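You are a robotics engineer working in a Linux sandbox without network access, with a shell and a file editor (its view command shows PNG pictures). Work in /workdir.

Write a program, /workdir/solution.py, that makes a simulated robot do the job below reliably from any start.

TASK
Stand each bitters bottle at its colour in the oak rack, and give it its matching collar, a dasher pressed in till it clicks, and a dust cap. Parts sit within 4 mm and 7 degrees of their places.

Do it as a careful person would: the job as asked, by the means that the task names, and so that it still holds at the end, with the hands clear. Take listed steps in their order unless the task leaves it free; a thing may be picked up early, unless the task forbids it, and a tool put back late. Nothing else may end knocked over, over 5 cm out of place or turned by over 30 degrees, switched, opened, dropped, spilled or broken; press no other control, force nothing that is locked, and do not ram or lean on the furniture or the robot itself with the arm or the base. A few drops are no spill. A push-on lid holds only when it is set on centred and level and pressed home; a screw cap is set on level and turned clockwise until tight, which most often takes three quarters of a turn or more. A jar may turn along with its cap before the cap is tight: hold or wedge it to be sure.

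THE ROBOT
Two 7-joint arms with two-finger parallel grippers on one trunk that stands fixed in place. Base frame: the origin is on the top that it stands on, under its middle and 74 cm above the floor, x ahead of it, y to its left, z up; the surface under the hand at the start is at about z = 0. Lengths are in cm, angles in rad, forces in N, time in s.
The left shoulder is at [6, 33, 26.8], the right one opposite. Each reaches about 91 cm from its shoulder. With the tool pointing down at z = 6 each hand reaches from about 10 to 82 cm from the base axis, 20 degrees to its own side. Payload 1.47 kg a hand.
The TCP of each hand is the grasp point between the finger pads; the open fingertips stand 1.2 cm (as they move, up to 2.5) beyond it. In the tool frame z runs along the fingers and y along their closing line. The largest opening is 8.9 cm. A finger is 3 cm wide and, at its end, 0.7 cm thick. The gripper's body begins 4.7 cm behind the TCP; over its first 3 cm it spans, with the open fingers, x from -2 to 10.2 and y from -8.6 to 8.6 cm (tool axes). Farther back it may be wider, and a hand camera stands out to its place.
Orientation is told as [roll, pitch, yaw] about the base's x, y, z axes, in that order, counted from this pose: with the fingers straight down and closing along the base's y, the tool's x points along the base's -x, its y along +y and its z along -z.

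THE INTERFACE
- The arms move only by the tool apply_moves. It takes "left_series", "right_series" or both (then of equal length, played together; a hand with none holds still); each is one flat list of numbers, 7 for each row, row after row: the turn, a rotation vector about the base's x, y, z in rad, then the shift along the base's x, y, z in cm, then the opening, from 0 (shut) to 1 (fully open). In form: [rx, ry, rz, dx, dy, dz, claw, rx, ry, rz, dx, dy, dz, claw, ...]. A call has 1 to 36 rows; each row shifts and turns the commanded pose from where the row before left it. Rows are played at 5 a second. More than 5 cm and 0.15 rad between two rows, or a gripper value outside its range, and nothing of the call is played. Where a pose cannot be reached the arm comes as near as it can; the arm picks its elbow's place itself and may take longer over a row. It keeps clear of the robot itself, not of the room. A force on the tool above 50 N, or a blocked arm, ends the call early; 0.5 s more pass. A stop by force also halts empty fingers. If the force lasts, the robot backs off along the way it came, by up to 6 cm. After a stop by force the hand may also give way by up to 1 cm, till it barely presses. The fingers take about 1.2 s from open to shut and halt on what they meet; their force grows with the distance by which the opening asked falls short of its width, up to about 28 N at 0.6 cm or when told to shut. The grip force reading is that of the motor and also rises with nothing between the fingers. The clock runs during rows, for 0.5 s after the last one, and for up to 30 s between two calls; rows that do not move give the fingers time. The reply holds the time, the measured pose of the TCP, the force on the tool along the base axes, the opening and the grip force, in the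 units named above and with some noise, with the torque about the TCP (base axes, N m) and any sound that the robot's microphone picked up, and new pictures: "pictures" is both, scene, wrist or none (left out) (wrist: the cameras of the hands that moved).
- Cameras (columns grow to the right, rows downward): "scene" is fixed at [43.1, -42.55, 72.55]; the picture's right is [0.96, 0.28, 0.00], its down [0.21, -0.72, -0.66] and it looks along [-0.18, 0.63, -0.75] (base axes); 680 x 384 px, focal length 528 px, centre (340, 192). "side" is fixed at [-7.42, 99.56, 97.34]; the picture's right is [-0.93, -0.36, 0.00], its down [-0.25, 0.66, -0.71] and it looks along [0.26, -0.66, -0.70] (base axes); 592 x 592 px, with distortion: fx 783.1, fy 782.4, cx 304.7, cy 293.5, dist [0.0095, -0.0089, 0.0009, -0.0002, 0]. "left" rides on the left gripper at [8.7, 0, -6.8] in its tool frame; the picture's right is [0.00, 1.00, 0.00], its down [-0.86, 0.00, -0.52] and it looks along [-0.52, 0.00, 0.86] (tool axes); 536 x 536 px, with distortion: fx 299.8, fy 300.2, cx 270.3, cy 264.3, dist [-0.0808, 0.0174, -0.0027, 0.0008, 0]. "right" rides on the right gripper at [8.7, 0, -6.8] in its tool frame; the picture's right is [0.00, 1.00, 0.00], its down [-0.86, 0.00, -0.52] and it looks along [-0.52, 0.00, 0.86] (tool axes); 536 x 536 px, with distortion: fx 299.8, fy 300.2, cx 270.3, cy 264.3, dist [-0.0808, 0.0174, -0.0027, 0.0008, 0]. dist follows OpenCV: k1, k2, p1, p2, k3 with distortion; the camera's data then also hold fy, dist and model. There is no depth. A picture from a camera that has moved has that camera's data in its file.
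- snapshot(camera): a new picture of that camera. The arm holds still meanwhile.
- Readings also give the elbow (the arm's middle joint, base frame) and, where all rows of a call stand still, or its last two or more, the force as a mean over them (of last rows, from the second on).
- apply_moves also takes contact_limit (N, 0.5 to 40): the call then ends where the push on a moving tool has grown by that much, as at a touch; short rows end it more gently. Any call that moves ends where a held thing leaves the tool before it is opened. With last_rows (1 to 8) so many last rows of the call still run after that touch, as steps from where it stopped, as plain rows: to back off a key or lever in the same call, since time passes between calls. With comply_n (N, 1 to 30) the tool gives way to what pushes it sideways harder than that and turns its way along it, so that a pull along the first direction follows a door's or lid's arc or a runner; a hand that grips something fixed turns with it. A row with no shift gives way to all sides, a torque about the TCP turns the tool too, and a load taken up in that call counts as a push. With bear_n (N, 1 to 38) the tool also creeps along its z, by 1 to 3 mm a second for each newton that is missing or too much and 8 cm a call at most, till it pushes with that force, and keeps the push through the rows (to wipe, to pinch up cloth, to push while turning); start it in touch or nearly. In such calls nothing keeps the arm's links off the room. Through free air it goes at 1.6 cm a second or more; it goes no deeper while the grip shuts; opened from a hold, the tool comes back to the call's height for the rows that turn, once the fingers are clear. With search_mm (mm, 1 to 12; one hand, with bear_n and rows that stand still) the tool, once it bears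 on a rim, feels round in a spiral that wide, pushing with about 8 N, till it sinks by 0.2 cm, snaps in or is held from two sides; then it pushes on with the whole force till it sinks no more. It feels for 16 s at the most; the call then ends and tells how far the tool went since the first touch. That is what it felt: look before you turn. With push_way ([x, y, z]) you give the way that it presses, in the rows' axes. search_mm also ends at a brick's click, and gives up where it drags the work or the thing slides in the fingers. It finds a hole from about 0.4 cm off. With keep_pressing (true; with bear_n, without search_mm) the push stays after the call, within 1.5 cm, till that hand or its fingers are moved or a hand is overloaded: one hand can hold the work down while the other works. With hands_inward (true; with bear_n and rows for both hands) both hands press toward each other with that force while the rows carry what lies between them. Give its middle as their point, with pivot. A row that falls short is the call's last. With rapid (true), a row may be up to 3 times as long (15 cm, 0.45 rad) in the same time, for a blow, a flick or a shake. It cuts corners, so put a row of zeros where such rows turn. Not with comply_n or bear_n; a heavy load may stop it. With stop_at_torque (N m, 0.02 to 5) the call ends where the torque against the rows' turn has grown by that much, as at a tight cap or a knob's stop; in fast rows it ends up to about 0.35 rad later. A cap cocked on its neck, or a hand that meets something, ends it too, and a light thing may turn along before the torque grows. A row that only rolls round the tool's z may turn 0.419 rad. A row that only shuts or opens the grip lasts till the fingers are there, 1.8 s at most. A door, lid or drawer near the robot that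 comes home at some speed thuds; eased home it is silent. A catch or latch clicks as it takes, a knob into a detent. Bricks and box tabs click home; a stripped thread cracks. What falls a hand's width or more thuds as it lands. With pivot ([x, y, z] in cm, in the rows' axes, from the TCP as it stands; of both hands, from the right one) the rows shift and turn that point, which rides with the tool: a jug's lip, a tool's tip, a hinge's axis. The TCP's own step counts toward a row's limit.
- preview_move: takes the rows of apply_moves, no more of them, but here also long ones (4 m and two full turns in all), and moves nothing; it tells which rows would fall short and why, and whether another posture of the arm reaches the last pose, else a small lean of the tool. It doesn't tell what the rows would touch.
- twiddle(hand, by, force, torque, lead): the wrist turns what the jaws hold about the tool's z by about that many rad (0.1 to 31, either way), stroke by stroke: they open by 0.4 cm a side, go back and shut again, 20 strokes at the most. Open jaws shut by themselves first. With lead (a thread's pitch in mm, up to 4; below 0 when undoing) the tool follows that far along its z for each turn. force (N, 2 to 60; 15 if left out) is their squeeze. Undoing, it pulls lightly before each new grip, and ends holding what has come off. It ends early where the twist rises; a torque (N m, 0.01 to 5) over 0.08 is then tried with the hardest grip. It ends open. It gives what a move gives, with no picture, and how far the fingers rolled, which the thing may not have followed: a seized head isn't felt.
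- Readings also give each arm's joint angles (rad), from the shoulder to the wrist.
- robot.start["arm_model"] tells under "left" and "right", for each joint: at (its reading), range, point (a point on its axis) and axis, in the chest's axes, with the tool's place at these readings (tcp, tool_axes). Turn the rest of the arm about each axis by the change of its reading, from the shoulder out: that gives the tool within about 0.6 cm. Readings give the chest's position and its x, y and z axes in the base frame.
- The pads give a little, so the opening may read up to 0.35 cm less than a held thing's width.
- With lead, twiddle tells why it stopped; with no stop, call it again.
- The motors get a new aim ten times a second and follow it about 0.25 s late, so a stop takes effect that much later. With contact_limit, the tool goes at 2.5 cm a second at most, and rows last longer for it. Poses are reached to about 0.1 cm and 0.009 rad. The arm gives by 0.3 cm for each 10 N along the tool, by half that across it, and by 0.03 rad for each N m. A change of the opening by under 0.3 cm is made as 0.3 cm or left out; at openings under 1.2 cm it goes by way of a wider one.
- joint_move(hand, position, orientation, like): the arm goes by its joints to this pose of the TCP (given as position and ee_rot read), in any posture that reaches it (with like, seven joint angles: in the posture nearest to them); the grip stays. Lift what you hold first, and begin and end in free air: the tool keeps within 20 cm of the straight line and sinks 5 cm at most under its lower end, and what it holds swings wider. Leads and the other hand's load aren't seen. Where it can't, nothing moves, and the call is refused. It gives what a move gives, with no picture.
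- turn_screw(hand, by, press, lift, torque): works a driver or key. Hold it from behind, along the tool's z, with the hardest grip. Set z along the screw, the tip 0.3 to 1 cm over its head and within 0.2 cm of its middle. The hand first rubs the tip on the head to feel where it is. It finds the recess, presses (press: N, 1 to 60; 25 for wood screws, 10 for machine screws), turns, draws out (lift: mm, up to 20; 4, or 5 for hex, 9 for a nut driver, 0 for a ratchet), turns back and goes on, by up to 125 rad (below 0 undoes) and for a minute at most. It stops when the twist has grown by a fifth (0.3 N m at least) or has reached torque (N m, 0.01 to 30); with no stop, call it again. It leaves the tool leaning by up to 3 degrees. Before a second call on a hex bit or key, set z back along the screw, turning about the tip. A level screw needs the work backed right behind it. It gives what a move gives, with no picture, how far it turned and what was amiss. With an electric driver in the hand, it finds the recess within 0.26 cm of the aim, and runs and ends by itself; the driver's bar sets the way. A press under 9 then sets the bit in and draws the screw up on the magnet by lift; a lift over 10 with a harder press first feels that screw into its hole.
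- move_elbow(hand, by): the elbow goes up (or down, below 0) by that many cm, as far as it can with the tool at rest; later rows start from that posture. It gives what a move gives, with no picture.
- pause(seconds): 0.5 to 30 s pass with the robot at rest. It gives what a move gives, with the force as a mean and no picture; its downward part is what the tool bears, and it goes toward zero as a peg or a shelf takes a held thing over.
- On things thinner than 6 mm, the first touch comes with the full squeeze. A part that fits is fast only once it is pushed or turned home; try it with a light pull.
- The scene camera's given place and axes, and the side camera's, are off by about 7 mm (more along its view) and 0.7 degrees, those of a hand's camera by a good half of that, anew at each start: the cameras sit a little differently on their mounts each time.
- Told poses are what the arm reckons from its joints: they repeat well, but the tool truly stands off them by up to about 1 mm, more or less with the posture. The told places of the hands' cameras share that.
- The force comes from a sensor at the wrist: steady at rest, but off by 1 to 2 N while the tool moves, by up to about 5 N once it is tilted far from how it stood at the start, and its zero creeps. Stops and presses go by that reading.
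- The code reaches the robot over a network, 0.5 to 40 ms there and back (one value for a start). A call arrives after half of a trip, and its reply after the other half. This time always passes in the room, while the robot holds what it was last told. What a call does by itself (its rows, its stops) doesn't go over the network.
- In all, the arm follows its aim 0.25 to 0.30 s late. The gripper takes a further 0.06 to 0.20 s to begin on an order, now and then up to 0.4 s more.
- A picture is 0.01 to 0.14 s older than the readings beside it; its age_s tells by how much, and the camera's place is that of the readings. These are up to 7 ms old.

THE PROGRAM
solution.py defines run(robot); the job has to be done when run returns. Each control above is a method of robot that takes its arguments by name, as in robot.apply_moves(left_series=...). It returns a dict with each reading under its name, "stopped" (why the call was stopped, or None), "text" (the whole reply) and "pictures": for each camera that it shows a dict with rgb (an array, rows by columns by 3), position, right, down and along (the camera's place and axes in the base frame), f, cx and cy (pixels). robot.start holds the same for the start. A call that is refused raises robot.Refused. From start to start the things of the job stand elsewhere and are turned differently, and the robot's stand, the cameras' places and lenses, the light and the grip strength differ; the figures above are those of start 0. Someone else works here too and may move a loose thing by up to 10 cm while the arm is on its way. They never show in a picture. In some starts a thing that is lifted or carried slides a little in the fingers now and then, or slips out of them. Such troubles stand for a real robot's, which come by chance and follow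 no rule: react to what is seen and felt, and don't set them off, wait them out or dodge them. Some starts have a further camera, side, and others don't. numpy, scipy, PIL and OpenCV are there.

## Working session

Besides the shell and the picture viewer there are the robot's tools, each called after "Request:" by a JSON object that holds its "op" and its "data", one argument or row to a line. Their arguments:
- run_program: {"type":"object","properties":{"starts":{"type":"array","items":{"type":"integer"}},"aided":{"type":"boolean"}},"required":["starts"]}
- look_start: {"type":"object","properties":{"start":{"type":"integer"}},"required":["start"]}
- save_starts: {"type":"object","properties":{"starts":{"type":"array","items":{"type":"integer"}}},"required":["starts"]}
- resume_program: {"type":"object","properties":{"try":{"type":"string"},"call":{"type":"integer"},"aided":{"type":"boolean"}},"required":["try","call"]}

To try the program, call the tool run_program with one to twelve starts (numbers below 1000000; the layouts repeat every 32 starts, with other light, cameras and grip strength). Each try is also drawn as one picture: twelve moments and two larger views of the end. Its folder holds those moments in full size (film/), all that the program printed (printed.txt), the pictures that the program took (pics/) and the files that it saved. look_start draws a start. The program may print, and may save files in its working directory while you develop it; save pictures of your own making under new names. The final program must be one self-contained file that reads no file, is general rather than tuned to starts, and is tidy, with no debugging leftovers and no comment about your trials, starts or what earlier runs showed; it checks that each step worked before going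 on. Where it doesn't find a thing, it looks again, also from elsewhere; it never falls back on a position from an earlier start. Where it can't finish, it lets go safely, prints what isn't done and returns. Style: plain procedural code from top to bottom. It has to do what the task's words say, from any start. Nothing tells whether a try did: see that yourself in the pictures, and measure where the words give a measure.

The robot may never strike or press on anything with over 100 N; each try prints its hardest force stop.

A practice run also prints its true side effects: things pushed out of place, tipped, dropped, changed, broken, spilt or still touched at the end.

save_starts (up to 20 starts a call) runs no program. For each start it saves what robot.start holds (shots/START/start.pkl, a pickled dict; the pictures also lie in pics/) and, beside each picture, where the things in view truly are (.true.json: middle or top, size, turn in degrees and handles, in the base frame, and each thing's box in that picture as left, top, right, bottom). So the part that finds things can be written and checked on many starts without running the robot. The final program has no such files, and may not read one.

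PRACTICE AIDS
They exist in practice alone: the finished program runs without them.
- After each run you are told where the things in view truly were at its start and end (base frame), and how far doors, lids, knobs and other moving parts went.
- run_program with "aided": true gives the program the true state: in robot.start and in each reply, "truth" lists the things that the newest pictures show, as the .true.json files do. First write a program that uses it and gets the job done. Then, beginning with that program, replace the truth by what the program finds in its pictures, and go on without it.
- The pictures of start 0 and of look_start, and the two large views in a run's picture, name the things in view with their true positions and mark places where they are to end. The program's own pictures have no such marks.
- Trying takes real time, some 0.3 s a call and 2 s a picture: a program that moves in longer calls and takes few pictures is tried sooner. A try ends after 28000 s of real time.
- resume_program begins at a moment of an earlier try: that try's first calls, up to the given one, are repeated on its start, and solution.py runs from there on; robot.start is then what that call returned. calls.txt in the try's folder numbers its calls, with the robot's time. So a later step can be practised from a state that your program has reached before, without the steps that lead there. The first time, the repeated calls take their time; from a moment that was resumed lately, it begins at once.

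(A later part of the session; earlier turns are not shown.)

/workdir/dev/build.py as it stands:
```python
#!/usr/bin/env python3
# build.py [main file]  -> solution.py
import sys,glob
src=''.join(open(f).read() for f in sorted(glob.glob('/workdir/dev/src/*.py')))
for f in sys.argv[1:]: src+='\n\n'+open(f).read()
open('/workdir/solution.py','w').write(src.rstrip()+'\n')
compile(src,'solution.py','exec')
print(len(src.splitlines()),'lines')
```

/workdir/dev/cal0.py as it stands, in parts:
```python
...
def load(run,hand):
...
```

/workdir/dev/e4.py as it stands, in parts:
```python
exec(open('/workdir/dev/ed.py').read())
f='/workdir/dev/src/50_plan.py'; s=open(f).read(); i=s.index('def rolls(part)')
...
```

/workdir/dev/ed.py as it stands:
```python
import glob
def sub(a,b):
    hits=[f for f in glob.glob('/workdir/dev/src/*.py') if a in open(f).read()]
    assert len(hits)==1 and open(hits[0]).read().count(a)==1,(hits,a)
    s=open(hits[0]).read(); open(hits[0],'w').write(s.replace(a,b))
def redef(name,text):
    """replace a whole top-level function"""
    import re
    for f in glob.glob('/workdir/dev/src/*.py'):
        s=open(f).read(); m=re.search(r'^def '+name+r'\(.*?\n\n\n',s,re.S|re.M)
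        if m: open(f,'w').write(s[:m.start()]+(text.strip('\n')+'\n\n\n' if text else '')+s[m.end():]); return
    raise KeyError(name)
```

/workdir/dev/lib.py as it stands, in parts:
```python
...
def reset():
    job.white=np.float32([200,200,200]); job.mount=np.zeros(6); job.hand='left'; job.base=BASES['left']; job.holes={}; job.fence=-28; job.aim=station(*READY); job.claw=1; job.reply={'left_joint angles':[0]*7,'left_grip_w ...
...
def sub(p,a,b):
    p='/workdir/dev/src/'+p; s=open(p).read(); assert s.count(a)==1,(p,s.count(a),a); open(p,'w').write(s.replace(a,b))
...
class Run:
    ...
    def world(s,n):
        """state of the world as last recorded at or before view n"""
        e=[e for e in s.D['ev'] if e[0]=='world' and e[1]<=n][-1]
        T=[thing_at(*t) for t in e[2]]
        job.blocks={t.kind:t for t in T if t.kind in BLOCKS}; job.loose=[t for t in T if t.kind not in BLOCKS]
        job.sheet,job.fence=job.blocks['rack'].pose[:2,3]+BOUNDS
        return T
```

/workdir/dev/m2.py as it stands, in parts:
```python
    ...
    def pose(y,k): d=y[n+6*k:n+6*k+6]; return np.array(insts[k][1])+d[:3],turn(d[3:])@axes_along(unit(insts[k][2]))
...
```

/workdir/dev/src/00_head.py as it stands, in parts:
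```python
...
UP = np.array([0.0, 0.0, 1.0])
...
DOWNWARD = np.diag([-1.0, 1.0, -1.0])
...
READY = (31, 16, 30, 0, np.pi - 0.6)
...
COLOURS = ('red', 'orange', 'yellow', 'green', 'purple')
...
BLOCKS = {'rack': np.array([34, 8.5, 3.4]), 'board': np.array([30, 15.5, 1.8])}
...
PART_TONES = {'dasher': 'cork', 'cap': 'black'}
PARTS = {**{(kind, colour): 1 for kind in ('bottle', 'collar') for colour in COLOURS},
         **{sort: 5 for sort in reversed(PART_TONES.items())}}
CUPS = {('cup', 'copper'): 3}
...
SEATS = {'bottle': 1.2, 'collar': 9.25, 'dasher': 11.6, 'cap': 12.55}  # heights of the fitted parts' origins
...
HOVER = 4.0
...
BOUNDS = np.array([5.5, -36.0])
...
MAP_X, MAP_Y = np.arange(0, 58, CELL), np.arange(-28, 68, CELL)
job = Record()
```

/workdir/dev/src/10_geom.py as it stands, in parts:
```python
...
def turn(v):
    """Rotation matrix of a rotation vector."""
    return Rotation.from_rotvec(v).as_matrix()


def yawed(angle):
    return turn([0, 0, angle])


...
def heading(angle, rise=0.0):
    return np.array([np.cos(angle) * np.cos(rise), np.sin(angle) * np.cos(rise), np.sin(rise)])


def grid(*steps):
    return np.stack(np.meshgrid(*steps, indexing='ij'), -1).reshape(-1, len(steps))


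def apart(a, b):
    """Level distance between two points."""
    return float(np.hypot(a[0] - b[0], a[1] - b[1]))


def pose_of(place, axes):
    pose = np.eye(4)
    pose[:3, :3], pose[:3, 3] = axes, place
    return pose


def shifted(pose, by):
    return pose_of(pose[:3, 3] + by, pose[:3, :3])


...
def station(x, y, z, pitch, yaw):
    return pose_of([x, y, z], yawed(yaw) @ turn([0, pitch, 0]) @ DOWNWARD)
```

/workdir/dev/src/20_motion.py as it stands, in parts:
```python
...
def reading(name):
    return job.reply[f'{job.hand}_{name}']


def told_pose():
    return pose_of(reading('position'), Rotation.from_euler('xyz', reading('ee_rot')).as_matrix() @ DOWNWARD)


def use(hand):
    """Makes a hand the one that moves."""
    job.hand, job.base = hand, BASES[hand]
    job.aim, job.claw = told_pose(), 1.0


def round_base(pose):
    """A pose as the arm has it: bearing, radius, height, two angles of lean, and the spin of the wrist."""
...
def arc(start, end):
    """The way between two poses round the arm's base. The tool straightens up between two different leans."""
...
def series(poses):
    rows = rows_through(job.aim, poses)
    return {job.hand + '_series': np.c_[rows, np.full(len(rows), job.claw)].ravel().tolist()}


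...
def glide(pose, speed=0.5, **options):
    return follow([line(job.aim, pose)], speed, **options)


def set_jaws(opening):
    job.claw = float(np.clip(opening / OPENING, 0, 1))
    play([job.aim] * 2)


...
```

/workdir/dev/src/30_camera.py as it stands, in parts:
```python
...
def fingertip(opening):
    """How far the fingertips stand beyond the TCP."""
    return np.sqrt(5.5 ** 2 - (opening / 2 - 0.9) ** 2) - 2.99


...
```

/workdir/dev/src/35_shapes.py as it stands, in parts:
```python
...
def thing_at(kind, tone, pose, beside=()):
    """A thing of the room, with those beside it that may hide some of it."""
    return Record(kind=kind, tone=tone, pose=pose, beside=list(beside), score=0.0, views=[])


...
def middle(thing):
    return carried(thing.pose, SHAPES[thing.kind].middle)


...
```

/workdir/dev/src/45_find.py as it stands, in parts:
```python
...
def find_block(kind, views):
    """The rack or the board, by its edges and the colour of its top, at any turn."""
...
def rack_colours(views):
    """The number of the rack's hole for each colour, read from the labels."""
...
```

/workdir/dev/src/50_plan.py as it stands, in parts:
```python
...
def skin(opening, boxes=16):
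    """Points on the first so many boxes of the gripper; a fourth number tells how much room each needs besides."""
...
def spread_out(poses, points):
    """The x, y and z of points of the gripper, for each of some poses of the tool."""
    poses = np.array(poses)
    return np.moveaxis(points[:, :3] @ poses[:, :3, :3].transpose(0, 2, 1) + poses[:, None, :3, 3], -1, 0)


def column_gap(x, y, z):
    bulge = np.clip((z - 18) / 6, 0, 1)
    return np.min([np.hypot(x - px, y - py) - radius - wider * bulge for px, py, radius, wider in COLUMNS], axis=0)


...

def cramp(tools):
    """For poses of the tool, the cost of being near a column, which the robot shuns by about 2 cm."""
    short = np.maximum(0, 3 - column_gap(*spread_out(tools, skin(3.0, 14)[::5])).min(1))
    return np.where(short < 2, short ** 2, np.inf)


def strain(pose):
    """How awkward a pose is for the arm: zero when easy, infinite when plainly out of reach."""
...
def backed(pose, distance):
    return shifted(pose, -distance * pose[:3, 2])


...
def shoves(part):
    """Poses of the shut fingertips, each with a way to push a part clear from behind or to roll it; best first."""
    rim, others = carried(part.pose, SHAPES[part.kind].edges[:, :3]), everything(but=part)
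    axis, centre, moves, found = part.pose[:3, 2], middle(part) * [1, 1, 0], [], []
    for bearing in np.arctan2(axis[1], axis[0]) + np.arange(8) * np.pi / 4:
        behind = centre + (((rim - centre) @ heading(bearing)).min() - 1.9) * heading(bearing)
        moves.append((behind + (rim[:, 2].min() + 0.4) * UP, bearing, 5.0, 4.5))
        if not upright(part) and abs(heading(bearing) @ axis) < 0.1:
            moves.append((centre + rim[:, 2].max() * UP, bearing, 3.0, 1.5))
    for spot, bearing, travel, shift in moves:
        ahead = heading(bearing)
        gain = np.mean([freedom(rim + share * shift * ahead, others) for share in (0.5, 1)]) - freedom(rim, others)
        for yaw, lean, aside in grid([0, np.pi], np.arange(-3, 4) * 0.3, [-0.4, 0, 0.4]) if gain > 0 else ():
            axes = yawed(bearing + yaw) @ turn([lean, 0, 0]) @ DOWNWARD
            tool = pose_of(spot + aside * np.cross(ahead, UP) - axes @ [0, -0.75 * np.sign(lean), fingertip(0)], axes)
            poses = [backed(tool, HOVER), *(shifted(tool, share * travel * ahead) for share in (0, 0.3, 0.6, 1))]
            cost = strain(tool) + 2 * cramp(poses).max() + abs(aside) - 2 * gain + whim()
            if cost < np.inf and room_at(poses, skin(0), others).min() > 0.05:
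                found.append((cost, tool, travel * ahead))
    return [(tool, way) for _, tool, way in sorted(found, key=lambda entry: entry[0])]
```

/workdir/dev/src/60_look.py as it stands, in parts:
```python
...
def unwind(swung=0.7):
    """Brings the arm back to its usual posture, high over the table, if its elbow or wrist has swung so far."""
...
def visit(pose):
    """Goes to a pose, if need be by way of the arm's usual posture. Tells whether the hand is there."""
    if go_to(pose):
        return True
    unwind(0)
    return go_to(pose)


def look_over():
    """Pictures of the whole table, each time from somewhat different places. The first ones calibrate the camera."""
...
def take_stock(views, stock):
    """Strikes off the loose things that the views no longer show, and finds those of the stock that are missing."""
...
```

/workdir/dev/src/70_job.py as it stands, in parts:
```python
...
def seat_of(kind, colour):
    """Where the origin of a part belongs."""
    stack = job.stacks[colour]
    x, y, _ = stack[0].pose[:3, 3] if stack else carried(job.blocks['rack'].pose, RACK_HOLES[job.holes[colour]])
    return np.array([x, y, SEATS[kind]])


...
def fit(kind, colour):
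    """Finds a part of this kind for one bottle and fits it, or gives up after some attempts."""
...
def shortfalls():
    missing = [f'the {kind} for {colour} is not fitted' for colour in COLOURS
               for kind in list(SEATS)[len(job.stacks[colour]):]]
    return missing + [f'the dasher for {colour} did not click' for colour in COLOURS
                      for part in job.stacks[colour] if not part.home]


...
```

```bash
cd /workdir/dev && cp -r src src_v6a && cat > e5.py <<'EOF'
exec(open('/workdir/dev/ed.py').read())
sub('''        for yaw, lean, aside in grid([0, np.pi], np.arange(-3, 4) * 0.3, [-0.4, 0, 0.4]) if gain > 0 else ():
            axes = yawed(bearing + yaw) @ turn([lean, 0, 0]) @ DOWNWARD
            tool = pose_of(spot + aside * np.cross(ahead, UP) - axes @ [0, -0.75 * np.sign(lean), fingertip(0)], axes)
''','''        for spin, lean, aside in stands if gain > 0 else ():
            axes = yawed(bearing) @ turn([lean, 0, 0]) @ yawed(spin) @ DOWNWARD
            lowest = np.r_[-np.sign(axes[2, :2].round(2)) * [1.5, 0.75], fingertip(0)]
            tool = pose_of(spot + aside * np.cross(ahead, UP) - axes @ lowest, axes)
''')
sub('''    axis, centre, moves, found = part.pose[:3, 2], middle(part) * [1, 1, 0], [], []
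''','''    axis, centre, moves, found = part.pose[:3, 2], middle(part) * [1, 1, 0], [], []
    stands = grid(np.arange(4) * np.pi / 2, np.arange(-4, 5) * 0.28, [-0.4, 0, 0.4])
''')
EOF
python3 e5.py && cat > t36.py <<'EOF'
exec(open('/workdir/dev/lib.py').read())
R=Run('019_start21'); T=R.world(72); job.loose=[t for t in job.loose if t.kind in('cap','cup') and t.pose[2,3]<5]
job.holes={c:i for i,c in enumerate(COLOURS)}
p=min(job.loose,key=lambda t:apart(middle(t),(6,33)))
t=time.time(); S=shoves(p); print(len(S),time.time()-t)
for a,w in S[:16]:
    poses=[backed(a,HOVER),a,shifted(a,w)]
    print(a[:3,3].round(1),a[:3,2].round(2),a[:3,0].round(2),w.round(1),column_gap(*spread_out(poses, skin(3.0, 14)[::5])).min(1).round(1),round(strain(a),2))
EOF
python3 t36.py; grep -n "nudge\|loosen\|preview" ../runs/019_start21/trace.txt | head -20 | cut -c1-200; sed -n 535,560p ../runs/019_start21/calls.txt | cut -c1-120
```

```text
8 0.18654537200927734
[15.  29.5  3.9] [-0.19  0.72 -0.67] [ 0.97  0.25 -0.  ] [2.9 0.8 0. ] [3.1 1.4 4.2] 1.01
[15.  29.5  3.9] [-0.19  0.72 -0.67] [-0.97 -0.25  0.  ] [2.9 0.8 0. ] [3.1 1.4 4.2] 1.32
[14.9 29.9  3.9] [-0.19  0.72 -0.67] [ 0.97  0.25 -0.  ] [2.9 0.8 0. ] [2.8 1.3 4.1] 1.02
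[14.9 29.9  3.9] [-0.19  0.72 -0.67] [-0.97 -0.25  0.  ] [2.9 0.8 0. ] [2.8 1.3 4.1] 1.35
[14.8 30.1  4.2] [-0.13  0.51 -0.85] [ 0.97  0.25 -0.  ] [2.9 0.8 0. ] [1.9 1.2 3.4] 1.4
[14.8 30.2  3.9] [-0.19  0.72 -0.67] [ 0.97  0.25 -0.  ] [2.9 0.8 0. ] [2.6 1.1 4. ] 1.03
[14.9 29.9  4.5] [-0.19  0.72 -0.67] [-0.17  0.65  0.74] [2.9 0.8 0. ] [3.  1.1 3.2] 1.12
[14.8 30.2  3.9] [-0.19  0.72 -0.67] [-0.97 -0.25  0.  ] [2.9 0.8 0. ] [2.6 1.1 4. ] 1.38
259:[900|536]   preview ["row 6 (row 6: the arm would meet the robot's body; short by 0.7 cm and 0.0 rad; no clear posture reaches the last pose from here; it does with the t
262:[909|543]   preview ["row 12 (row 12: the arm would meet the robot's body; short by 3.4 cm and 0.0 rad; no clear posture reaches the last pose from here)"]
264:[909|544]   preview ["row 12 (row 12: the arm would meet the robot's body; short by 3.4 cm and 0.0 rad; no clear posture reaches the last pose from here)"]
265:[912|546]   preview ["row 7, 8 (row 7: the arm would meet the robot's body; short by 0.9 cm and 0.0 rad; another posture of the arm reaches the last pose)"]
266:[912|547]   preview ["row 8 (row 8: the arm would meet the robot's body; short by 0.8 cm and 0.0 rad; another posture of the arm reaches the last pose)"]
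267:[912|548]   preview ["row 8 (row 8: the arm would meet the robot's body; short by 3.0 cm and 0.0 rad; another posture of the arm reaches the last pose)"]
268:[912|549]   preview ["row 7 (row 7: the arm would meet the robot's body; short by 1.0 cm and 0.0 rad; another posture of the arm reaches the last pose)"]
269:[912|550]   preview ["row 9, 10 (row 9: the arm would meet the robot's body; short by 0.4 cm and 0.0 rad; another posture of the arm reaches the last pose)"]
270:[912|551]   preview ["row 10 (row 10: the arm would meet the robot's body; short by 3.1 cm and 0.0 rad; another posture of the arm reaches the last pose)"]
271:[912|552]   preview ["row 7, 8 (row 7: the arm would meet the robot's body; short by 1.8 cm and 0.0 rad; another posture of the arm reaches the last pose)"]
272:[912|553]   preview ["row 7, 8 (row 7: the arm would meet the robot's body; short by 0.4 cm and 0.0 rad; another posture of the arm reaches the last pose)"]
273:[912|554]   preview ["row 7 (row 7: the arm would meet the robot's body; short by 0.8 cm and 0.0 rad; another posture of the arm reaches the last pose)"]
274:[912|555]   preview ["row 8 (row 8: the arm would meet the robot's body; short by 1.1 cm and 0.0 rad; another posture of the arm reaches the last pose)"]
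275:[912|556]   preview ["row 6 (row 6: the arm would meet the robot's body; short by 2.3 cm and 0.0 rad; another posture of the arm reaches the last pose)"]
276:[912|557]   preview ["row 7 (row 7: the arm would meet the robot's body; short by 1.6 cm and 0.0 rad; another posture of the arm reaches the last pose)"]
277:[912|558]   preview ["row 9 (row 9: the arm would meet the robot's body; short by 1.6 cm and 0.0 rad; another posture of the arm reaches the last pose)"]
278:[912|559]   preview ["row 9 (row 9: the arm would meet the robot's body; short by 2.3 cm and 0.0 rad; another posture of the arm reaches the last pose)"]
279:[912|560]   preview ["row 10 (row 10: the arm would meet the robot's body; short by 3.0 cm and 0.0 rad; another posture of the arm reaches the last pose)"]
280:[912|561]   preview ["row 9 (row 9: the arm would meet the robot's body; short by 1.0 cm and 0.0 rad; another posture of the arm reaches the last pose)"]
281:[912|562]   preview ["row 12 (row 12: the arm would meet the robot's body; short by 2.3 cm and 0.0 rad; another posture of the arm reaches the last pose)"]
535 899.8 s apply_moves
536 899.8 s preview_move
537 899.8 s preview_move
538 903.8 s apply_moves
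539 904.6 s apply_moves
540 904.6 s preview_move
541 908.0 s apply_moves
542 908.7 s apply_moves
543 909.4 s preview_move
544 910.1 s preview_move
545 911.9 s apply_moves
546 912.0 s preview_move
547 912.1 s preview_move
548 912.1 s preview_move
549 912.1 s preview_move
550 912.2 s preview_move
551 912.2 s preview_move
552 912.3 s preview_move
553 912.3 s preview_move
554 912.4 s preview_move
555 912.4 s preview_move
556 912.4 s preview_move
557 912.4 s preview_move
558 912.5 s preview_move
559 912.5 s preview_move
560 912.6 s preview_move
```

```bash
cd /workdir/dev && cat > x_probe21.py <<'EOF'
import pickle
def trace(*a,**k): pass
def run(robot):
    job.robot, job.reply, job.load, job.clicked = robot, robot.start, None, False
    use('left')
    print(told_pose().round(2), reading('joint angles'))
    glide(shifted(job.aim,[3,0,6]))
    set_jaws(0)
    res=[]
    rng=np.random.default_rng(1)
    b=np.arctan2(31.12-33,14.56-6)
    for lean in (0.56,0.84,1.0,1.15):
      for side in (-0.5,0,0.5):
        for spin in np.arange(8)*np.pi/4:
            axes=yawed(b+side)@turn([0,lean,0])@yawed(spin)@DOWNWARD
            if abs(round_base(pose_of([14,31,4],axes))[5]-np.pi)>np.pi-.3: continue
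            rs=np.arange(15,5.9,-0.5)
            poses=[pose_of(job.base+r*heading(b)+0.8*UP-axes[:,2]*fingertip(0),axes) for r in rs]
            far=backed(poses[0],8)
            w=arc(job.aim,far); P=[w(t) for t in np.arange(1,11)/10]+poses
            try: r=robot.preview_move(**series(P))
            except robot.Refused as e: print('ref',e); continue
            txt=str(r.get('left hand would fall short',''))
            import re
            m=re.search(r'row (\d+)',txt); first=int(m[1]) if m else 99
            rmin=rs[first-12] if 11<first<99 else (None if first<99 else 6)
            res.append((lean,side,spin,rmin,txt))
            print(lean,side,round(spin,2),rmin,re.sub(r'row [\d, ]+\(row \d+:','',txt)[:40])
    pickle.dump(res,open('res.pkl','wb'))
EOF
python3 build.py x_probe21.py
```

```text
1607 lines
```

Request:
{"op": "resume_program", "data": {
  "try": "019_start21",
  "call": 542
}}

```text
start 21: the program ran to its end; ended at 914 s after 90 calls; force stops 0; side effects: none; picture: runs/020_start21/film.png
truly, at the start (base frame, cm): oak bitters rack middle [44.5, 13.0, 1.7], turned -90.0 degrees; red bitters bottle middle [25.4, -5.9, 5.2], turned -18.0 degrees; red collar middle [34.5, 15.5, 2.5], turned -90.0 degrees; black dust cap middle [19.5, 36.5, 1.1], turned -85.0 degrees; orange bitters bottle middle [34.7, -9.3, 5.2], turned 38.0 degrees; orange collar middle [39.8, 35.5, 0.7], turned -124.0 degrees; black dust cap middle [19.3, 29.7, 1.1], turned 79.0 degrees; yellow bitters bottle middle [20.6, 3.0, 5.2], turned -91.0 degrees; yellow collar middle [34.5, 9.5, 2.5], turned -90.0 degrees; black dust cap middle [16.4, 24.1, 1.1], turned 75.0 degrees; green bitters bottle middle [11.6, 6.7, 5.2], turned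 -64.0 degrees; green collar middle [34.5, 21.5, 2.5], turned -90.0 degrees; black dust cap middle [22.8, 13.4, 2.9], turned -156.0 degrees; purple bitters bottle middle [33.6, -1.3, 5.2], turned -87.0 degrees; purple collar middle [36.1, 27.5, 2.5], turned 13.0 degrees; black dust cap middle [23.5, 9.5, 2.9], turned -90.0 degrees
truly, at the end (base frame, cm): oak bitters rack middle [44.5, 13.0, 1.7], turned -90.0 degrees; red bitters bottle middle [45.5, 26.1, 6.4], turned 41.0 degrees; red collar middle [45.5, 26.2, 9.9], turned -62.0 degrees; black dust cap middle [45.5, 12.9, 13.7], turned -115.0 degrees; orange bitters bottle middle [45.5, 19.6, 6.4], turned 83.0 degrees; orange collar middle [45.5, 19.5, 9.9], turned -154.0 degrees; black dust cap middle [45.4, -0.3, 13.7], turned 80.0 degrees; yellow bitters bottle middle [45.5, 12.9, 6.4], turned -61.0 degrees; yellow collar middle [45.6, 12.9, 9.9], turned -75.0 degrees; black dust cap middle [14.5, 31.1, 0.9], turned 15.0 degrees; green bitters bottle middle [45.4, 6.4, 6.4], turned -63.0 degrees; green collar middle [45.5, 6.3, 9.9], turned -104.0 degrees; black dust cap middle [45.5, 6.3, 13.7], turned -141.0 degrees; purple bitters bottle middle [45.4, -0.3, 6.4], turned -72.0 degrees; purple collar middle [45.5, -0.3, 9.9], turned -18.0 degrees; black dust cap middle [45.5, 19.5, 13.7], turned -60.0 degrees
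uld meet the robot's body; sh
1.0 -0.5 0.0 7.5  the arm would meet the robot's body; sh
1.0 -0.5 0.79 7.5  the arm would meet the robot's body; sh
1.0 -0.5 1.57 7.0  the arm would meet the robot's body; sh
1.0 -0.5 2.36 7.5  the arm would meet the robot's body; sh
1.0 -0.5 3.14 7.5  the arm would meet the robot's body; sh
1.0 -0.5 3.93 7.5  the arm would meet the robot's body; sh
1.0 -0.5 4.71 7.0  the arm would meet the robot's body; sh
1.0 -0.5 5.5 7.5  the arm would meet the robot's body; sh
1.0 0 0.79 7.0  the arm would meet the robot's body; sh
1.0 0 1.57 7.0  the arm would meet the robot's body; sh
1.0 0 2.36 7.5  the arm would meet the robot's body; sh
1.0 0 3.14 7.5  the arm would meet the robot's body; sh
1.0 0 3.93 7.5  the arm would meet the robot's body; sh
1.0 0 4.71 7.0  the arm would meet the robot's body; sh
1.0 0 5.5 7.5  the arm would meet the robot's body; sh
1.0 0.5 0.0 7.5  the arm would meet the robot's body; sh
1.0 0.5 0.79 7.5  the arm would meet the robot's body; sh
1.0 0.5 1.57 7.5  the arm would meet the robot's body; sh
1.0 0.5 2.36 7.5  the arm would meet the robot's body; sh
1.0 0.5 3.14 7.5  the arm would meet the robot's body; sh
1.0 0.5 3.93 7.5  the arm would meet the robot's body; sh
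1.0 0.5 4.71 7.5  the arm would meet the robot's body; sh
1.15 -0.5 0.0 6.5  the arm would meet the robot's body; sh
1.15 -0.5 0.79 6.5  the arm would meet the robot's body; sh
1.15 -0.5 1.57 6.5  the arm would meet the robot's body; sh
1.15 -0.5 2.36 6.5  the arm would meet the robot's body; sh
1.15 -0.5 3.14 6.5  the arm would meet the robot's body; sh
1.15 -0.5 3.93 6.5  the arm would meet the robot's body; sh
1.15 -0.5 4.71 6.5  the arm would meet the robot's body; sh
1.15 -0.5 5.5 6.5  the arm would meet the robot's body; sh
1.15 0 0.79 6.5  the arm would meet the robot's body; sh
1.15 0 1.57 6 
1.15 0 2.36 6.5  the arm would meet the robot's body; sh
1.15 0 3.14 6.5  the arm would meet the robot's body; sh
1.15 0 3.93 6.5  the arm would meet the robot's body; sh
1.15 0 4.71 6 
1.15 0 5.5 6.5  the arm would meet the robot's body; sh
1.15 0.5 0.0 7.0  the arm would meet the robot's body; sh
1.15 0.5 0.79 7.0  the arm would meet the robot's body; sh
1.15 0.5 1.57 6.5  the arm would meet the robot's body; sh
1.15 0.5 2.36 7.0  the arm would meet the robot's body; sh
1.15 0.5 3.14 7.0  the arm would meet the robot's body; sh
1.15 0.5 3.93 7.0  the arm would meet the robot's body; sh
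1.15 0.5 4.71 6.5  the arm would meet the robot's body; sh
```

```bash
cd /workdir/dev && cat > t37.py <<'EOF'
exec(open('/workdir/dev/lib.py').read())
reset()
res=pickle.load(open('/workdir/runs/020_start21/res.pkl','rb'))
b=np.arctan2(31.12-33,14.56-6)
for lean,side,spin,r,txt in res:
    if r is None: print(lean,side,round(spin,2),None,txt[:100]); continue
    axes=yawed(b+side)@turn([0,lean,0])@yawed(spin)@DOWNWARD
    p=pose_of(job.base+r*heading(b)+0.8*UP-axes[:,2]*fingertip(0),axes)
    g=[]
    for n0,n1 in ((0,4),(4,10),(10,11),(11,12),(12,13),(13,14)):
        pts=skin(0,n1)[len(skin(0,n0)) if n0 else 0:]
        g.append(column_gap(*spread_out([p],pts)).min())
    if side>=0: print(lean,side,round(spin,2),r,np.round(g,1),'cr',column_gap(*spread_out([p], skin(3.0, 14)[::5])).min().round(1),'TCP',round(apart(p[:3,3],job.base),1))
EOF
python3 t37.py
```

```text
0.56 0 0.79 8.5 [ 1.7  2.9  2.6  3.2  6.  10.1] cr 1.2 TCP 9.8
0.56 0 1.57 9.5 [3.4 3.1 3.3 5.1 9.  8.4] cr 2.3 TCP 10.8
0.56 0 2.36 8.5 [1.7 2.9 2.6 3.2 6.  4.3] cr 1.0 TCP 9.8
0.56 0 3.14 8.5 [1.7 3.7 4.9 5.3 8.  3.5] cr 1.9 TCP 9.8
0.56 0 3.93 8.5 [1.7 2.9 2.6 3.2 6.  4.3] cr 1.2 TCP 9.8
0.56 0 4.71 9.5 [3.4 3.1 3.3 5.1 9.  8.4] cr 1.8 TCP 10.8
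0.56 0 5.5 8.5 [ 1.7  2.9  2.6  3.2  6.  10.1] cr 1.5 TCP 9.8
0.56 0.5 0.0 10.5 [ 3.5  4.9  5.6  6.   8.8 12.6] cr 3.2 TCP 11.7
0.56 0.5 0.79 9.5 [3.1 2.8 2.5 3.6 6.5 9.4] cr 2.1 TCP 10.7
0.56 0.5 1.57 9.5 [2.8 2.8 2.5 3.9 7.9 6.7] cr 1.8 TCP 10.7
0.56 0.5 2.36 9.0 [2.1 3.6 4.2 4.1 6.  3.4] cr 2.1 TCP 10.2
0.56 0.5 3.14 9.0 [2.  3.4 4.3 4.7 7.4 3.2] cr 1.7 TCP 10.2
0.56 0.5 3.93 9.5 [3.1 2.8 2.5 3.6 6.5 6.3] cr 2.1 TCP 10.7
0.56 0.5 4.71 9.5 [2.8 2.8 2.5 3.9 7.9 9.3] cr 1.7 TCP 10.7
0.84 0 0.79 7.5 [ 1.   3.2  4.   5.5 11.7 11. ] cr 0.6 TCP 9.3
0.84 0 1.57 7.5 [ 1.5  3.4  3.8  6.2 12.9  8.9] cr 0.8 TCP 9.3
0.84 0 2.36 8.0 [ 1.5  3.7  4.5  6.  12.2  6.8] cr 1.1 TCP 9.8
0.84 0 3.14 8.0 [ 1.5  4.3  6.3  7.7 13.4  6.2] cr 1.6 TCP 9.8
0.84 0 3.93 8.0 [ 1.5  3.7  4.5  6.  12.2  6.8] cr 1.1 TCP 9.8
0.84 0 4.71 7.5 [ 1.5  3.4  3.8  6.2 12.9  8.9] cr 1.0 TCP 9.3
0.84 0 5.5 8.0 [ 1.5  3.7  4.5  6.  12.2 11.5] cr 1.3 TCP 9.8
0.84 0.5 0.0 8.0 [ 1.3  3.5  5.4  6.8 12.4 11.7] cr 0.9 TCP 9.6
0.84 0.5 0.79 8.0 [ 1.9  3.4  3.4  5.4 11.6 10. ] cr 1.0 TCP 9.6
0.84 0.5 1.57 8.0 [ 1.4  3.4  3.4  5.8 12.4  7.9] cr 0.8 TCP 9.6
0.84 0.5 2.36 8.0 [ 1.3  3.7  5.2  6.1 11.6  5.5] cr 1.6 TCP 9.6
0.84 0.5 3.14 8.0 [ 1.3  3.5  5.4  6.8 12.4  5.4] cr 0.9 TCP 9.6
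0.84 0.5 3.93 8.0 [ 1.9  3.4  3.4  5.4 11.6  7.3] cr 1.3 TCP 9.6
0.84 0.5 4.71 8.0 [ 1.4  3.4  3.4  5.8 12.4  9.9] cr 1.1 TCP 9.6
1.0 0 0.79 7.0 [ 0.7  3.4  4.9  6.9 13.7 11.3] cr 0.3 TCP 9.0
1.0 0 1.57 7.0 [ 1.1  3.7  4.7  7.4 14.7  9.5] cr 0.7 TCP 9.0
1.0 0 2.36 7.5 [ 1.2  3.9  5.4  7.3 14.2  7.9] cr 1.0 TCP 9.5
1.0 0 3.14 7.5 [ 1.2  4.4  6.8  8.7 15.2  7.4] cr 1.3 TCP 9.5
1.0 0 3.93 7.5 [ 1.2  3.9  5.4  7.3 14.2  7.9] cr 0.8 TCP 9.5
1.0 0 4.71 7.0 [ 1.1  3.7  4.7  7.4 14.7  9.5] cr 0.7 TCP 9.0
1.0 0 5.5 7.5 [ 1.2  3.9  5.4  7.3 14.2 11.8] cr 1.0 TCP 9.5
1.0 0.5 0.0 7.5 [ 0.9  3.6  5.9  7.8 14.3 11.8] cr 0.6 TCP 9.4
1.0 0.5 0.79 7.5 [ 1.5  3.6  4.3  6.7 13.7 10.4] cr 0.8 TCP 9.4
1.0 0.5 1.57 7.5 [ 1.   3.5  4.3  7.  14.3  8.6] cr 0.6 TCP 9.4
1.0 0.5 2.36 7.5 [ 1.   3.8  5.8  7.3 13.7  6.7] cr 1.2 TCP 9.4
1.0 0.5 3.14 7.5 [ 0.9  3.6  5.9  7.8 14.3  6.6] cr 0.6 TCP 9.4
1.0 0.5 3.93 7.5 [ 1.5  3.6  4.3  6.7 13.7  8.3] cr 1.0 TCP 9.4
1.0 0.5 4.71 7.5 [ 1.   3.5  4.3  7.  14.3 10.5] cr 0.8 TCP 9.4
1.15 0 0.79 6.5 [ 0.4  3.5  5.6  7.9 15.3 11.3] cr 0.1 TCP 8.7
1.15 0 1.57 6 [ 0.2  3.2  4.9  7.9 15.6  9.5] cr -0.2 TCP 8.2
1.15 0 2.36 6.5 [ 0.4  3.5  5.6  7.9 15.3  8.3] cr 0.3 TCP 8.7
1.15 0 3.14 6.5 [ 0.4  3.9  6.6  9.  16.1  7.9] cr 0.5 TCP 8.7
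1.15 0 3.93 6.5 [ 0.4  3.5  5.6  7.9 15.3  8.3] cr 0.1 TCP 8.7
1.15 0 4.71 6 [ 0.2  3.2  4.9  7.9 15.6  9.5] cr -0.2 TCP 8.2
1.15 0 5.5 6.5 [ 0.4  3.5  5.6  7.9 15.3 11.3] cr 0.3 TCP 8.7
1.15 0.5 0.0 7.0 [ 0.6  3.7  6.3  8.6 15.7 11.5] cr 0.3 TCP 9.0
1.15 0.5 0.79 7.0 [ 1.1  3.7  5.1  7.7 15.3 10.5] cr 0.6 TCP 9.0
1.15 0.5 1.57 6.5 [ 0.1  3.1  4.6  7.6 15.3  8.7] cr -0.1 TCP 8.5
1.15 0.5 2.36 7.0 [ 0.7  3.9  6.3  8.3 15.3  7.7] cr 0.7 TCP 9.0
1.15 0.5 3.14 7.0 [ 0.6  3.7  6.3  8.6 15.7  7.6] cr 0.3 TCP 9.0
1.15 0.5 3.93 7.0 [ 1.1  3.7  5.1  7.7 15.3  9.1] cr 0.6 TCP 9.0
1.15 0.5 4.71 6.5 [ 0.1  3.1  4.6  7.6 15.3 10.3] cr -0.0 TCP 8.5
```

```bash
cd /workdir/dev && cat > e6.py <<'EOF'
exec(open('/workdir/dev/ed.py').read())
sub("np.arange(-4, 5) * 0.28, [-0.4, 0, 0.4])","np.arange(-4, 5) * 0.28, np.arange(-2, 3) * 0.4)")
sub("2 * cramp(poses).max()","cramp(poses, 0).max()")
sub('''def cramp(tools):
    """For poses of the tool, the cost of being near a column, which the robot shuns by about 2 cm."""
    short = np.maximum(0, 3 - column_gap(*spread_out(tools, skin(3.0, 14)[::5])).min(1))
''','''def cramp(tools, opening=3.0):
    """For poses of the tool, the cost of being near a column, which the robot shuns by 1 to 2 cm."""
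    short = np.maximum(0, 3 - column_gap(*spread_out(tools, skin(opening, 14)[::5])).min(1))
''')
EOF
python3 e6.py && python3 t36.py; python3 t34.py | cut -c1-200
```

```text
32 0.3683478832244873
[15.2 34.4  2.9] [-0.51 -0.13 -0.85] [ 0.25 -0.97  0.  ] [ 1.3 -4.8  0. ] [2.9 0.8 2.2] 0.97
[14.2 27.6  2.9] [-0.46  0.27 -0.85] [-0.5  -0.86  0.  ] [2.5 4.3 0. ] [3.4 1.3 2.2] 0.83
[14.8 34.3  2.9] [-0.51 -0.13 -0.85] [ 0.25 -0.97  0.  ] [ 1.3 -4.8  0. ] [2.5 0.4 1.9] 1.07
[15.2 34.4  2.9] [-0.51 -0.13 -0.85] [-0.25  0.97  0.  ] [ 1.3 -4.8  0. ] [2.4 0.3 2.2] 0.97
[13.9 27.9  2.9] [-0.46  0.27 -0.85] [-0.5  -0.86  0.  ] [2.5 4.3 0. ] [3.  0.9 1.8] 0.93
[14.2 27.6  2.9] [-0.46  0.27 -0.85] [ 0.5   0.86 -0.  ] [2.5 4.3 0. ] [2.9 0.8 2.2] 0.83
[13.9 27.9  2.9] [-0.46  0.27 -0.85] [ 0.5   0.86 -0.  ] [2.5 4.3 0. ] [2.5 0.4 1.8] 0.93
[13.5 28.1  2.9] [-0.46  0.27 -0.85] [-0.5  -0.86  0.  ] [2.5 4.3 0. ] [2.6 0.5 1.5] 1.03
[14.8 34.3  2.9] [-0.51 -0.13 -0.85] [-0.25  0.97  0.  ] [ 1.3 -4.8  0. ] [ 2.  -0.1  2. ] 1.07
[14.4 34.2  2.9] [-0.51 -0.13 -0.85] [ 0.25 -0.97  0.  ] [ 1.3 -4.8  0. ] [2.1 0.  1.6] 1.17
[14.9 29.9  4.5] [-0.19  0.72 -0.67] [-0.17  0.65  0.74] [2.9 0.8 0. ] [3.  1.1 3.2] 1.12
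[14.8 30.3  4.5] [-0.19  0.72 -0.67] [-0.17  0.65  0.74] [2.9 0.8 0. ] [2.7 0.9 2.8] 1.1
[15.  29.6  4.5] [-0.19  0.72 -0.67] [-0.17  0.65  0.74] [2.9 0.8 0. ] [3.3 1.4 3.5] 1.13
[13.5 28.1  2.9] [-0.46  0.27 -0.85] [ 0.5   0.86 -0.  ] [2.5 4.3 0. ] [2.1 0.  1.5] 1.03
[15.1 29.1  3.9] [-0.19  0.72 -0.67] [ 0.97  0.25 -0.  ] [2.9 0.8 0. ] [3.4 1.6 4.4] 1.0
[15.  29.5  3.9] [-0.19  0.72 -0.67] [ 0.97  0.25 -0.  ] [2.9 0.8 0. ] [3.1 1.4 4.2] 1.01
[14.564 31.121  0.91 ] [ 0.254 -0.967 -0.005] [28.996 21.493  0.   ]
left 34
  4.63 1.7 [-0.22   0.84  -0.496] [-0.126  0.48   0.868] [0.    0.    3.672] 12 0.21 0.9
  4.95 1.7 [-0.18   0.687 -0.704] [-0.179  0.681  0.71 ] [ 0.29 -0.    3.45] 2 0.33 0.69
  6.2 1.7 [-0.22   0.84  -0.496] [ 0.126 -0.48  -0.868] [-0.     0.     3.672] 20 -4.28 0.9
  7.02 2.2 [-0.838 -0.217 -0.5  ] [ 0.483  0.131 -0.866] [ 1.05  -1.1    2.106] 15 -4.1 0.95
  7.47 2.2 [-0.838 -0.217 -0.5  ] [-0.483 -0.131  0.866] [-1.05   1.1    2.106] 15 -0.71 0.95
 rolls 32 [(array([15.2, 34.4,  2.9]), array([-0.51, -0.13, -0.85]), array([ 1.3, -4.8,  0. ])), (array([14.2, 27.6,  2.9]), array([-0.46,  0.27, -0.85]), array([2.5, 4.3, 0. ])), (array([14.8, 34.3, 
right 30
  4.28 1.7 [-0.22   0.84  -0.496] [-0.126  0.48   0.868] [0.    0.    3.672] 10 0.21 0.9
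  4.66 1.7 [-0.18   0.687 -0.704] [-0.179  0.681  0.71 ] [ 0.29 -0.    3.45] 4 0.33 0.69
  6.44 1.7 [-0.22   0.84  -0.496] [ 0.126 -0.48  -0.868] [-0.     0.     3.672] 19 -4.28 0.9
 rolls 29 [(array([14.2, 27.6,  2.9]), array([-0.46,  0.27, -0.85]), array([2.5, 4.3, 0. ])), (array([14.2, 27.6,  2.9]), array([-0.46,  0.27, -0.85]), array([2.5, 4.3, 0. ])), (array([13.9, 27.9,  2.
```

```bash
cd /workdir/dev && cat > x_res.py <<'EOF'
def _run(robot):
    job.robot, job.reply, job.load, job.clicked = robot, robot.start, None, False
    job.white, job.mount, job.calibrated, job.looks = np.float32([200, 200, 200]), np.zeros(6), False, 0
    job.blocks, job.holes, job.sheet, job.fence = {}, {}, 52.0, MAP_Y[0]
    job.loose, job.stacks = [], {colour: [] for colour in COLOURS}
    job.misses, job.dice = 0, np.random.default_rng(0)
    use('left'); job.round=0; job.doubted=[]
    glide(shifted(job.aim,[3,0,6])); set_jaws(8.8); unwind(0)
    views=look_over()
    for kind in BLOCKS: job.blocks[kind]=find_block(kind,views)
    job.sheet, job.fence = job.blocks['rack'].pose[:2, 3] + BOUNDS
    job.holes = rack_colours(views)
    for colour in COLOURS:
        for kind in SEATS:
            if (kind,colour)!=('cap','red'):
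                p=thing_at(kind,PART_TONES.get(kind,colour),pose_of(seat_of(kind,colour),np.eye(3))); p.home=True
                job.stacks[colour].append(p)
    take_stock(views,{**PARTS,**CUPS})
    fit('cap','red')
    visit(station(*READY))
    print(shortfalls())
EOF
python3 build.py x_dev.py x_res.py
```

```text
1659 lines
```

Request:
{"op": "resume_program", "data": {
  "try": "019_start21",
  "call": 542,
  "aided": true
}}

```text
start 21: the program ran to its end; ended at 986 s after 77 calls; force stops 0; side effects: none; picture: runs/021_start21/film.png
truly, at the start (base frame, cm): oak bitters rack middle [44.5, 13.0, 1.7], turned -90.0 degrees; red bitters bottle middle [25.4, -5.9, 5.2], turned -18.0 degrees; red collar middle [34.5, 15.5, 2.5], turned -90.0 degrees; black dust cap middle [19.5, 36.5, 1.1], turned -85.0 degrees; orange bitters bottle middle [34.7, -9.3, 5.2], turned 38.0 degrees; orange collar middle [39.8, 35.5, 0.7], turned -124.0 degrees; black dust cap middle [19.3, 29.7, 1.1], turned 79.0 degrees; yellow bitters bottle middle [20.6, 3.0, 5.2], turned -91.0 degrees; yellow collar middle [34.5, 9.5, 2.5], turned -90.0 degrees; black dust cap middle [16.4, 24.1, 1.1], turned 75.0 degrees; green bitters bottle middle [11.6, 6.7, 5.2], turned -64.0 degrees; green collar middle [34.5, 21.5, 2.5], turned -90.0 degrees; black dust cap middle [22.8, 13.4, 2.9], turned -156.0 degrees; purple bitters bottle middle [33.6, -1.3, 5.2], turned -87.0 degrees; purple collar middle [36.1, 27.5, 2.5], turned 13.0 degrees; black dust cap middle [23.5, 9.5, 2.9], turned -90.0 degrees
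truly, at the end (base frame, cm): oak bitters rack middle [44.5, 13.0, 1.7], turned -90.0 degrees; red bitters bottle middle [45.5, 26.1, 6.4], turned 41.0 degrees; red collar middle [45.5, 26.2, 9.9], turned -62.0 degrees; black dust cap middle [45.5, 12.9, 13.7], turned -115.0 degrees; orange bitters bottle middle [45.5, 19.6, 6.4], turned 83.0 degrees; orange collar middle [45.5, 19.5, 9.9], turned -154.0 degrees; black dust cap middle [45.4, -0.3, 13.7], turned 80.0 degrees; yellow bitters bottle middle [45.5, 12.9, 6.4], turned -61.0 degrees; yellow collar middle [45.6, 12.9, 9.9], turned -75.0 degrees; black dust cap middle [14.5, 31.1, 0.9], turned 15.0 degrees; green bitters bottle middle [45.4, 6.4, 6.4], turned -63.0 degrees; green collar middle [45.5, 6.3, 9.9], turned -104.0 degrees; black dust cap middle [45.5, 6.3, 13.7], turned -141.0 degrees; purple bitters bottle middle [45.4, -0.3, 6.4], turned -72.0 degrees; purple collar middle [45.5, -0.3, 9.9], turned -18.0 degrees; black dust cap middle [45.5, 19.5, 13.7], turned -60.0 degrees
['the cap for red is not fitted']
```

```bash
cd /workdir/dev && cut -c1-190 ../runs/021_start21/trace.txt | head -70
```

```text
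[914|5]   jm [ 0.  -0.7  0.4  2.4  0.3  1.4 -0.3]
[955|35] try kind=cap colour=red attempt=0 part=cap/black@[14.55,31.11,0.84]a[0.24,-0.97,-0.01]s0.75
[968|39]   preview ["row 6 (row 6: the arm would meet the robot's body; short by 0.6 cm and 0.0 rad; no clear posture reaches the last pose from here; it does with the t
[977|45] examine views10-13 13s True cap/black@[14.49,31.14,0.85]a[0.26,-0.97,0.01]s0.77
[977|45] way votes=2.00
[977|46]   preview ["row 12 (row 12: the arm would meet the robot's body; short by 3.6 cm and 0.0 rad; no clear posture reaches the last pose from here)"]
[977|46] plan hold=None
[977|47]   preview ["row 12 (row 12: the arm would meet the robot's body; short by 3.6 cm and 0.0 rad; no clear posture reaches the last pose from here)"]
[981|49]   preview ["row 6, 7 (row 6: the arm would meet the robot's body; short by 2.3 cm and 0.0 rad; another posture of the arm reaches the last pose)"]
[981|50]   preview ["row 8, 9 (row 8: the arm would meet the robot's body; short by 1.0 cm and 0.0 rad; another posture of the arm reaches the last pose)"]
[981|51]   preview ["row 6, 7 (row 6: the arm would meet the robot's body; short by 3.0 cm and 0.0 rad; another posture of the arm reaches the last pose)"]
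[981|52]   preview ["row 9, 10 (row 9: the arm would meet the robot's body; short by 2.3 cm and 0.0 rad; another posture of the arm reaches the last pose)"]
[981|53]   preview ["row 8, 9 (row 8: the arm would meet the robot's body; short by 1.3 cm and 0.0 rad; no clear posture reaches the last pose from here; it does with th
[981|54]   preview ["row 7, 8 (row 7: the arm would meet the robot's body; short by 1.0 cm and 0.0 rad; another posture of the arm reaches the last pose)"]
[981|55]   preview ["row 7, 8 (row 7: the arm would meet the robot's body; short by 1.3 cm and 0.0 rad; no clear posture reaches the last pose from here; it does with th
[981|56]   preview ["row 8, 9 (row 8: the arm would meet the robot's body; short by 2.3 cm and 0.0 rad; no clear posture reaches the last pose from here; it does with th
[981|57]   preview ["row 9, 10 (row 9: the arm would meet the robot's body; short by 3.0 cm and 0.0 rad; another posture of the arm reaches the last pose)"]
[981|58]   preview ["row 6, 7 (row 6: the arm would meet the robot's body; short by 3.8 cm and 0.0 rad; no clear posture reaches the last pose from here; it does with th
[981|59]   preview ["row 7, 8 (row 7: the arm would meet the robot's body; short by 2.3 cm and 0.0 rad; no clear posture reaches the last pose from here; it does with th
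[981|60]   preview ["row 8 (row 8: the arm would meet the robot's body; short by 1.9 cm and 0.0 rad; another posture of the arm reaches the last pose)"]
[981|61]   preview ["row 8 (row 8: the arm would meet the robot's body; short by 2.5 cm and 0.0 rad; another posture of the arm reaches the last pose)"]
[981|62]   preview ["row 9 (row 9: the arm would meet the robot's body; short by 3.0 cm and 0.0 rad; another posture of the arm reaches the last pose)"]
[981|63]   preview ["row 12 (row 12: the arm would meet the robot's body; short by 1.9 cm and 0.0 rad; another posture of the arm reaches the last pose)"]
[981|64]   preview ["row 12 (row 12: the arm would meet the robot's body; short by 2.5 cm and 0.0 rad; another posture of the arm reaches the last pose)"]
[981|65]   preview ["row 11 (row 11: the arm would meet the robot's body; short by 3.0 cm and 0.0 rad; another posture of the arm reaches the last pose)"]
[981|66]   preview ["row 8, 9 (row 8: the arm would meet the robot's body; short by 3.0 cm and 0.0 rad; no clear posture reaches the last pose from here)"]
[981|67]   preview ["row 9 (row 9: the arm would meet the robot's body; short by 3.5 cm and 0.0 rad; another posture of the arm reaches the last pose)"]
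[981|68]   preview ["row 6 (row 6: the arm would meet the robot's body; short by 3.3 cm and 0.0 rad; another posture of the arm reaches the last pose)"]
[981|69]   preview ["row 11 (row 11: the arm would meet the robot's body; short by 3.5 cm and 0.0 rad; another posture of the arm reaches the last pose)"]
[981|70]   preview ["row 7, 8 (row 7: the arm would meet the robot's body; short by 2.9 cm and 0.0 rad; no clear posture reaches the last pose from here)"]
[981|71]   preview ["row 4, 5 (row 4: the arm would meet the robot's body; short by 3.1 cm and 0.0 rad; another posture of the arm reaches the last pose)"]
[981|72]   preview ["row 9 (row 9: the arm would meet the robot's body; short by 4.1 cm and 0.0 rad; another posture of the arm reaches the last pose)"]
[981|73]   preview ["row 6 (row 6: the arm would meet the robot's body; short by 3.9 cm and 0.0 rad; another posture of the arm reaches the last pose)"]
[981|74]   preview ["row 11 (row 11: the arm would meet the robot's body; short by 4.0 cm and 0.0 rad; another posture of the arm reaches the last pose)"]
[981|75]   preview ["row 10 (row 10: the arm would meet the robot's body; short by 3.3 cm and 0.0 rad; another posture of the arm reaches the last pose)"]
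[981|75] loosen views13-13 17s None
[986|77] end 70 {'red': 3, 'orange': 4, 'yellow': 4, 'green': 4, 'purple': 4}
```

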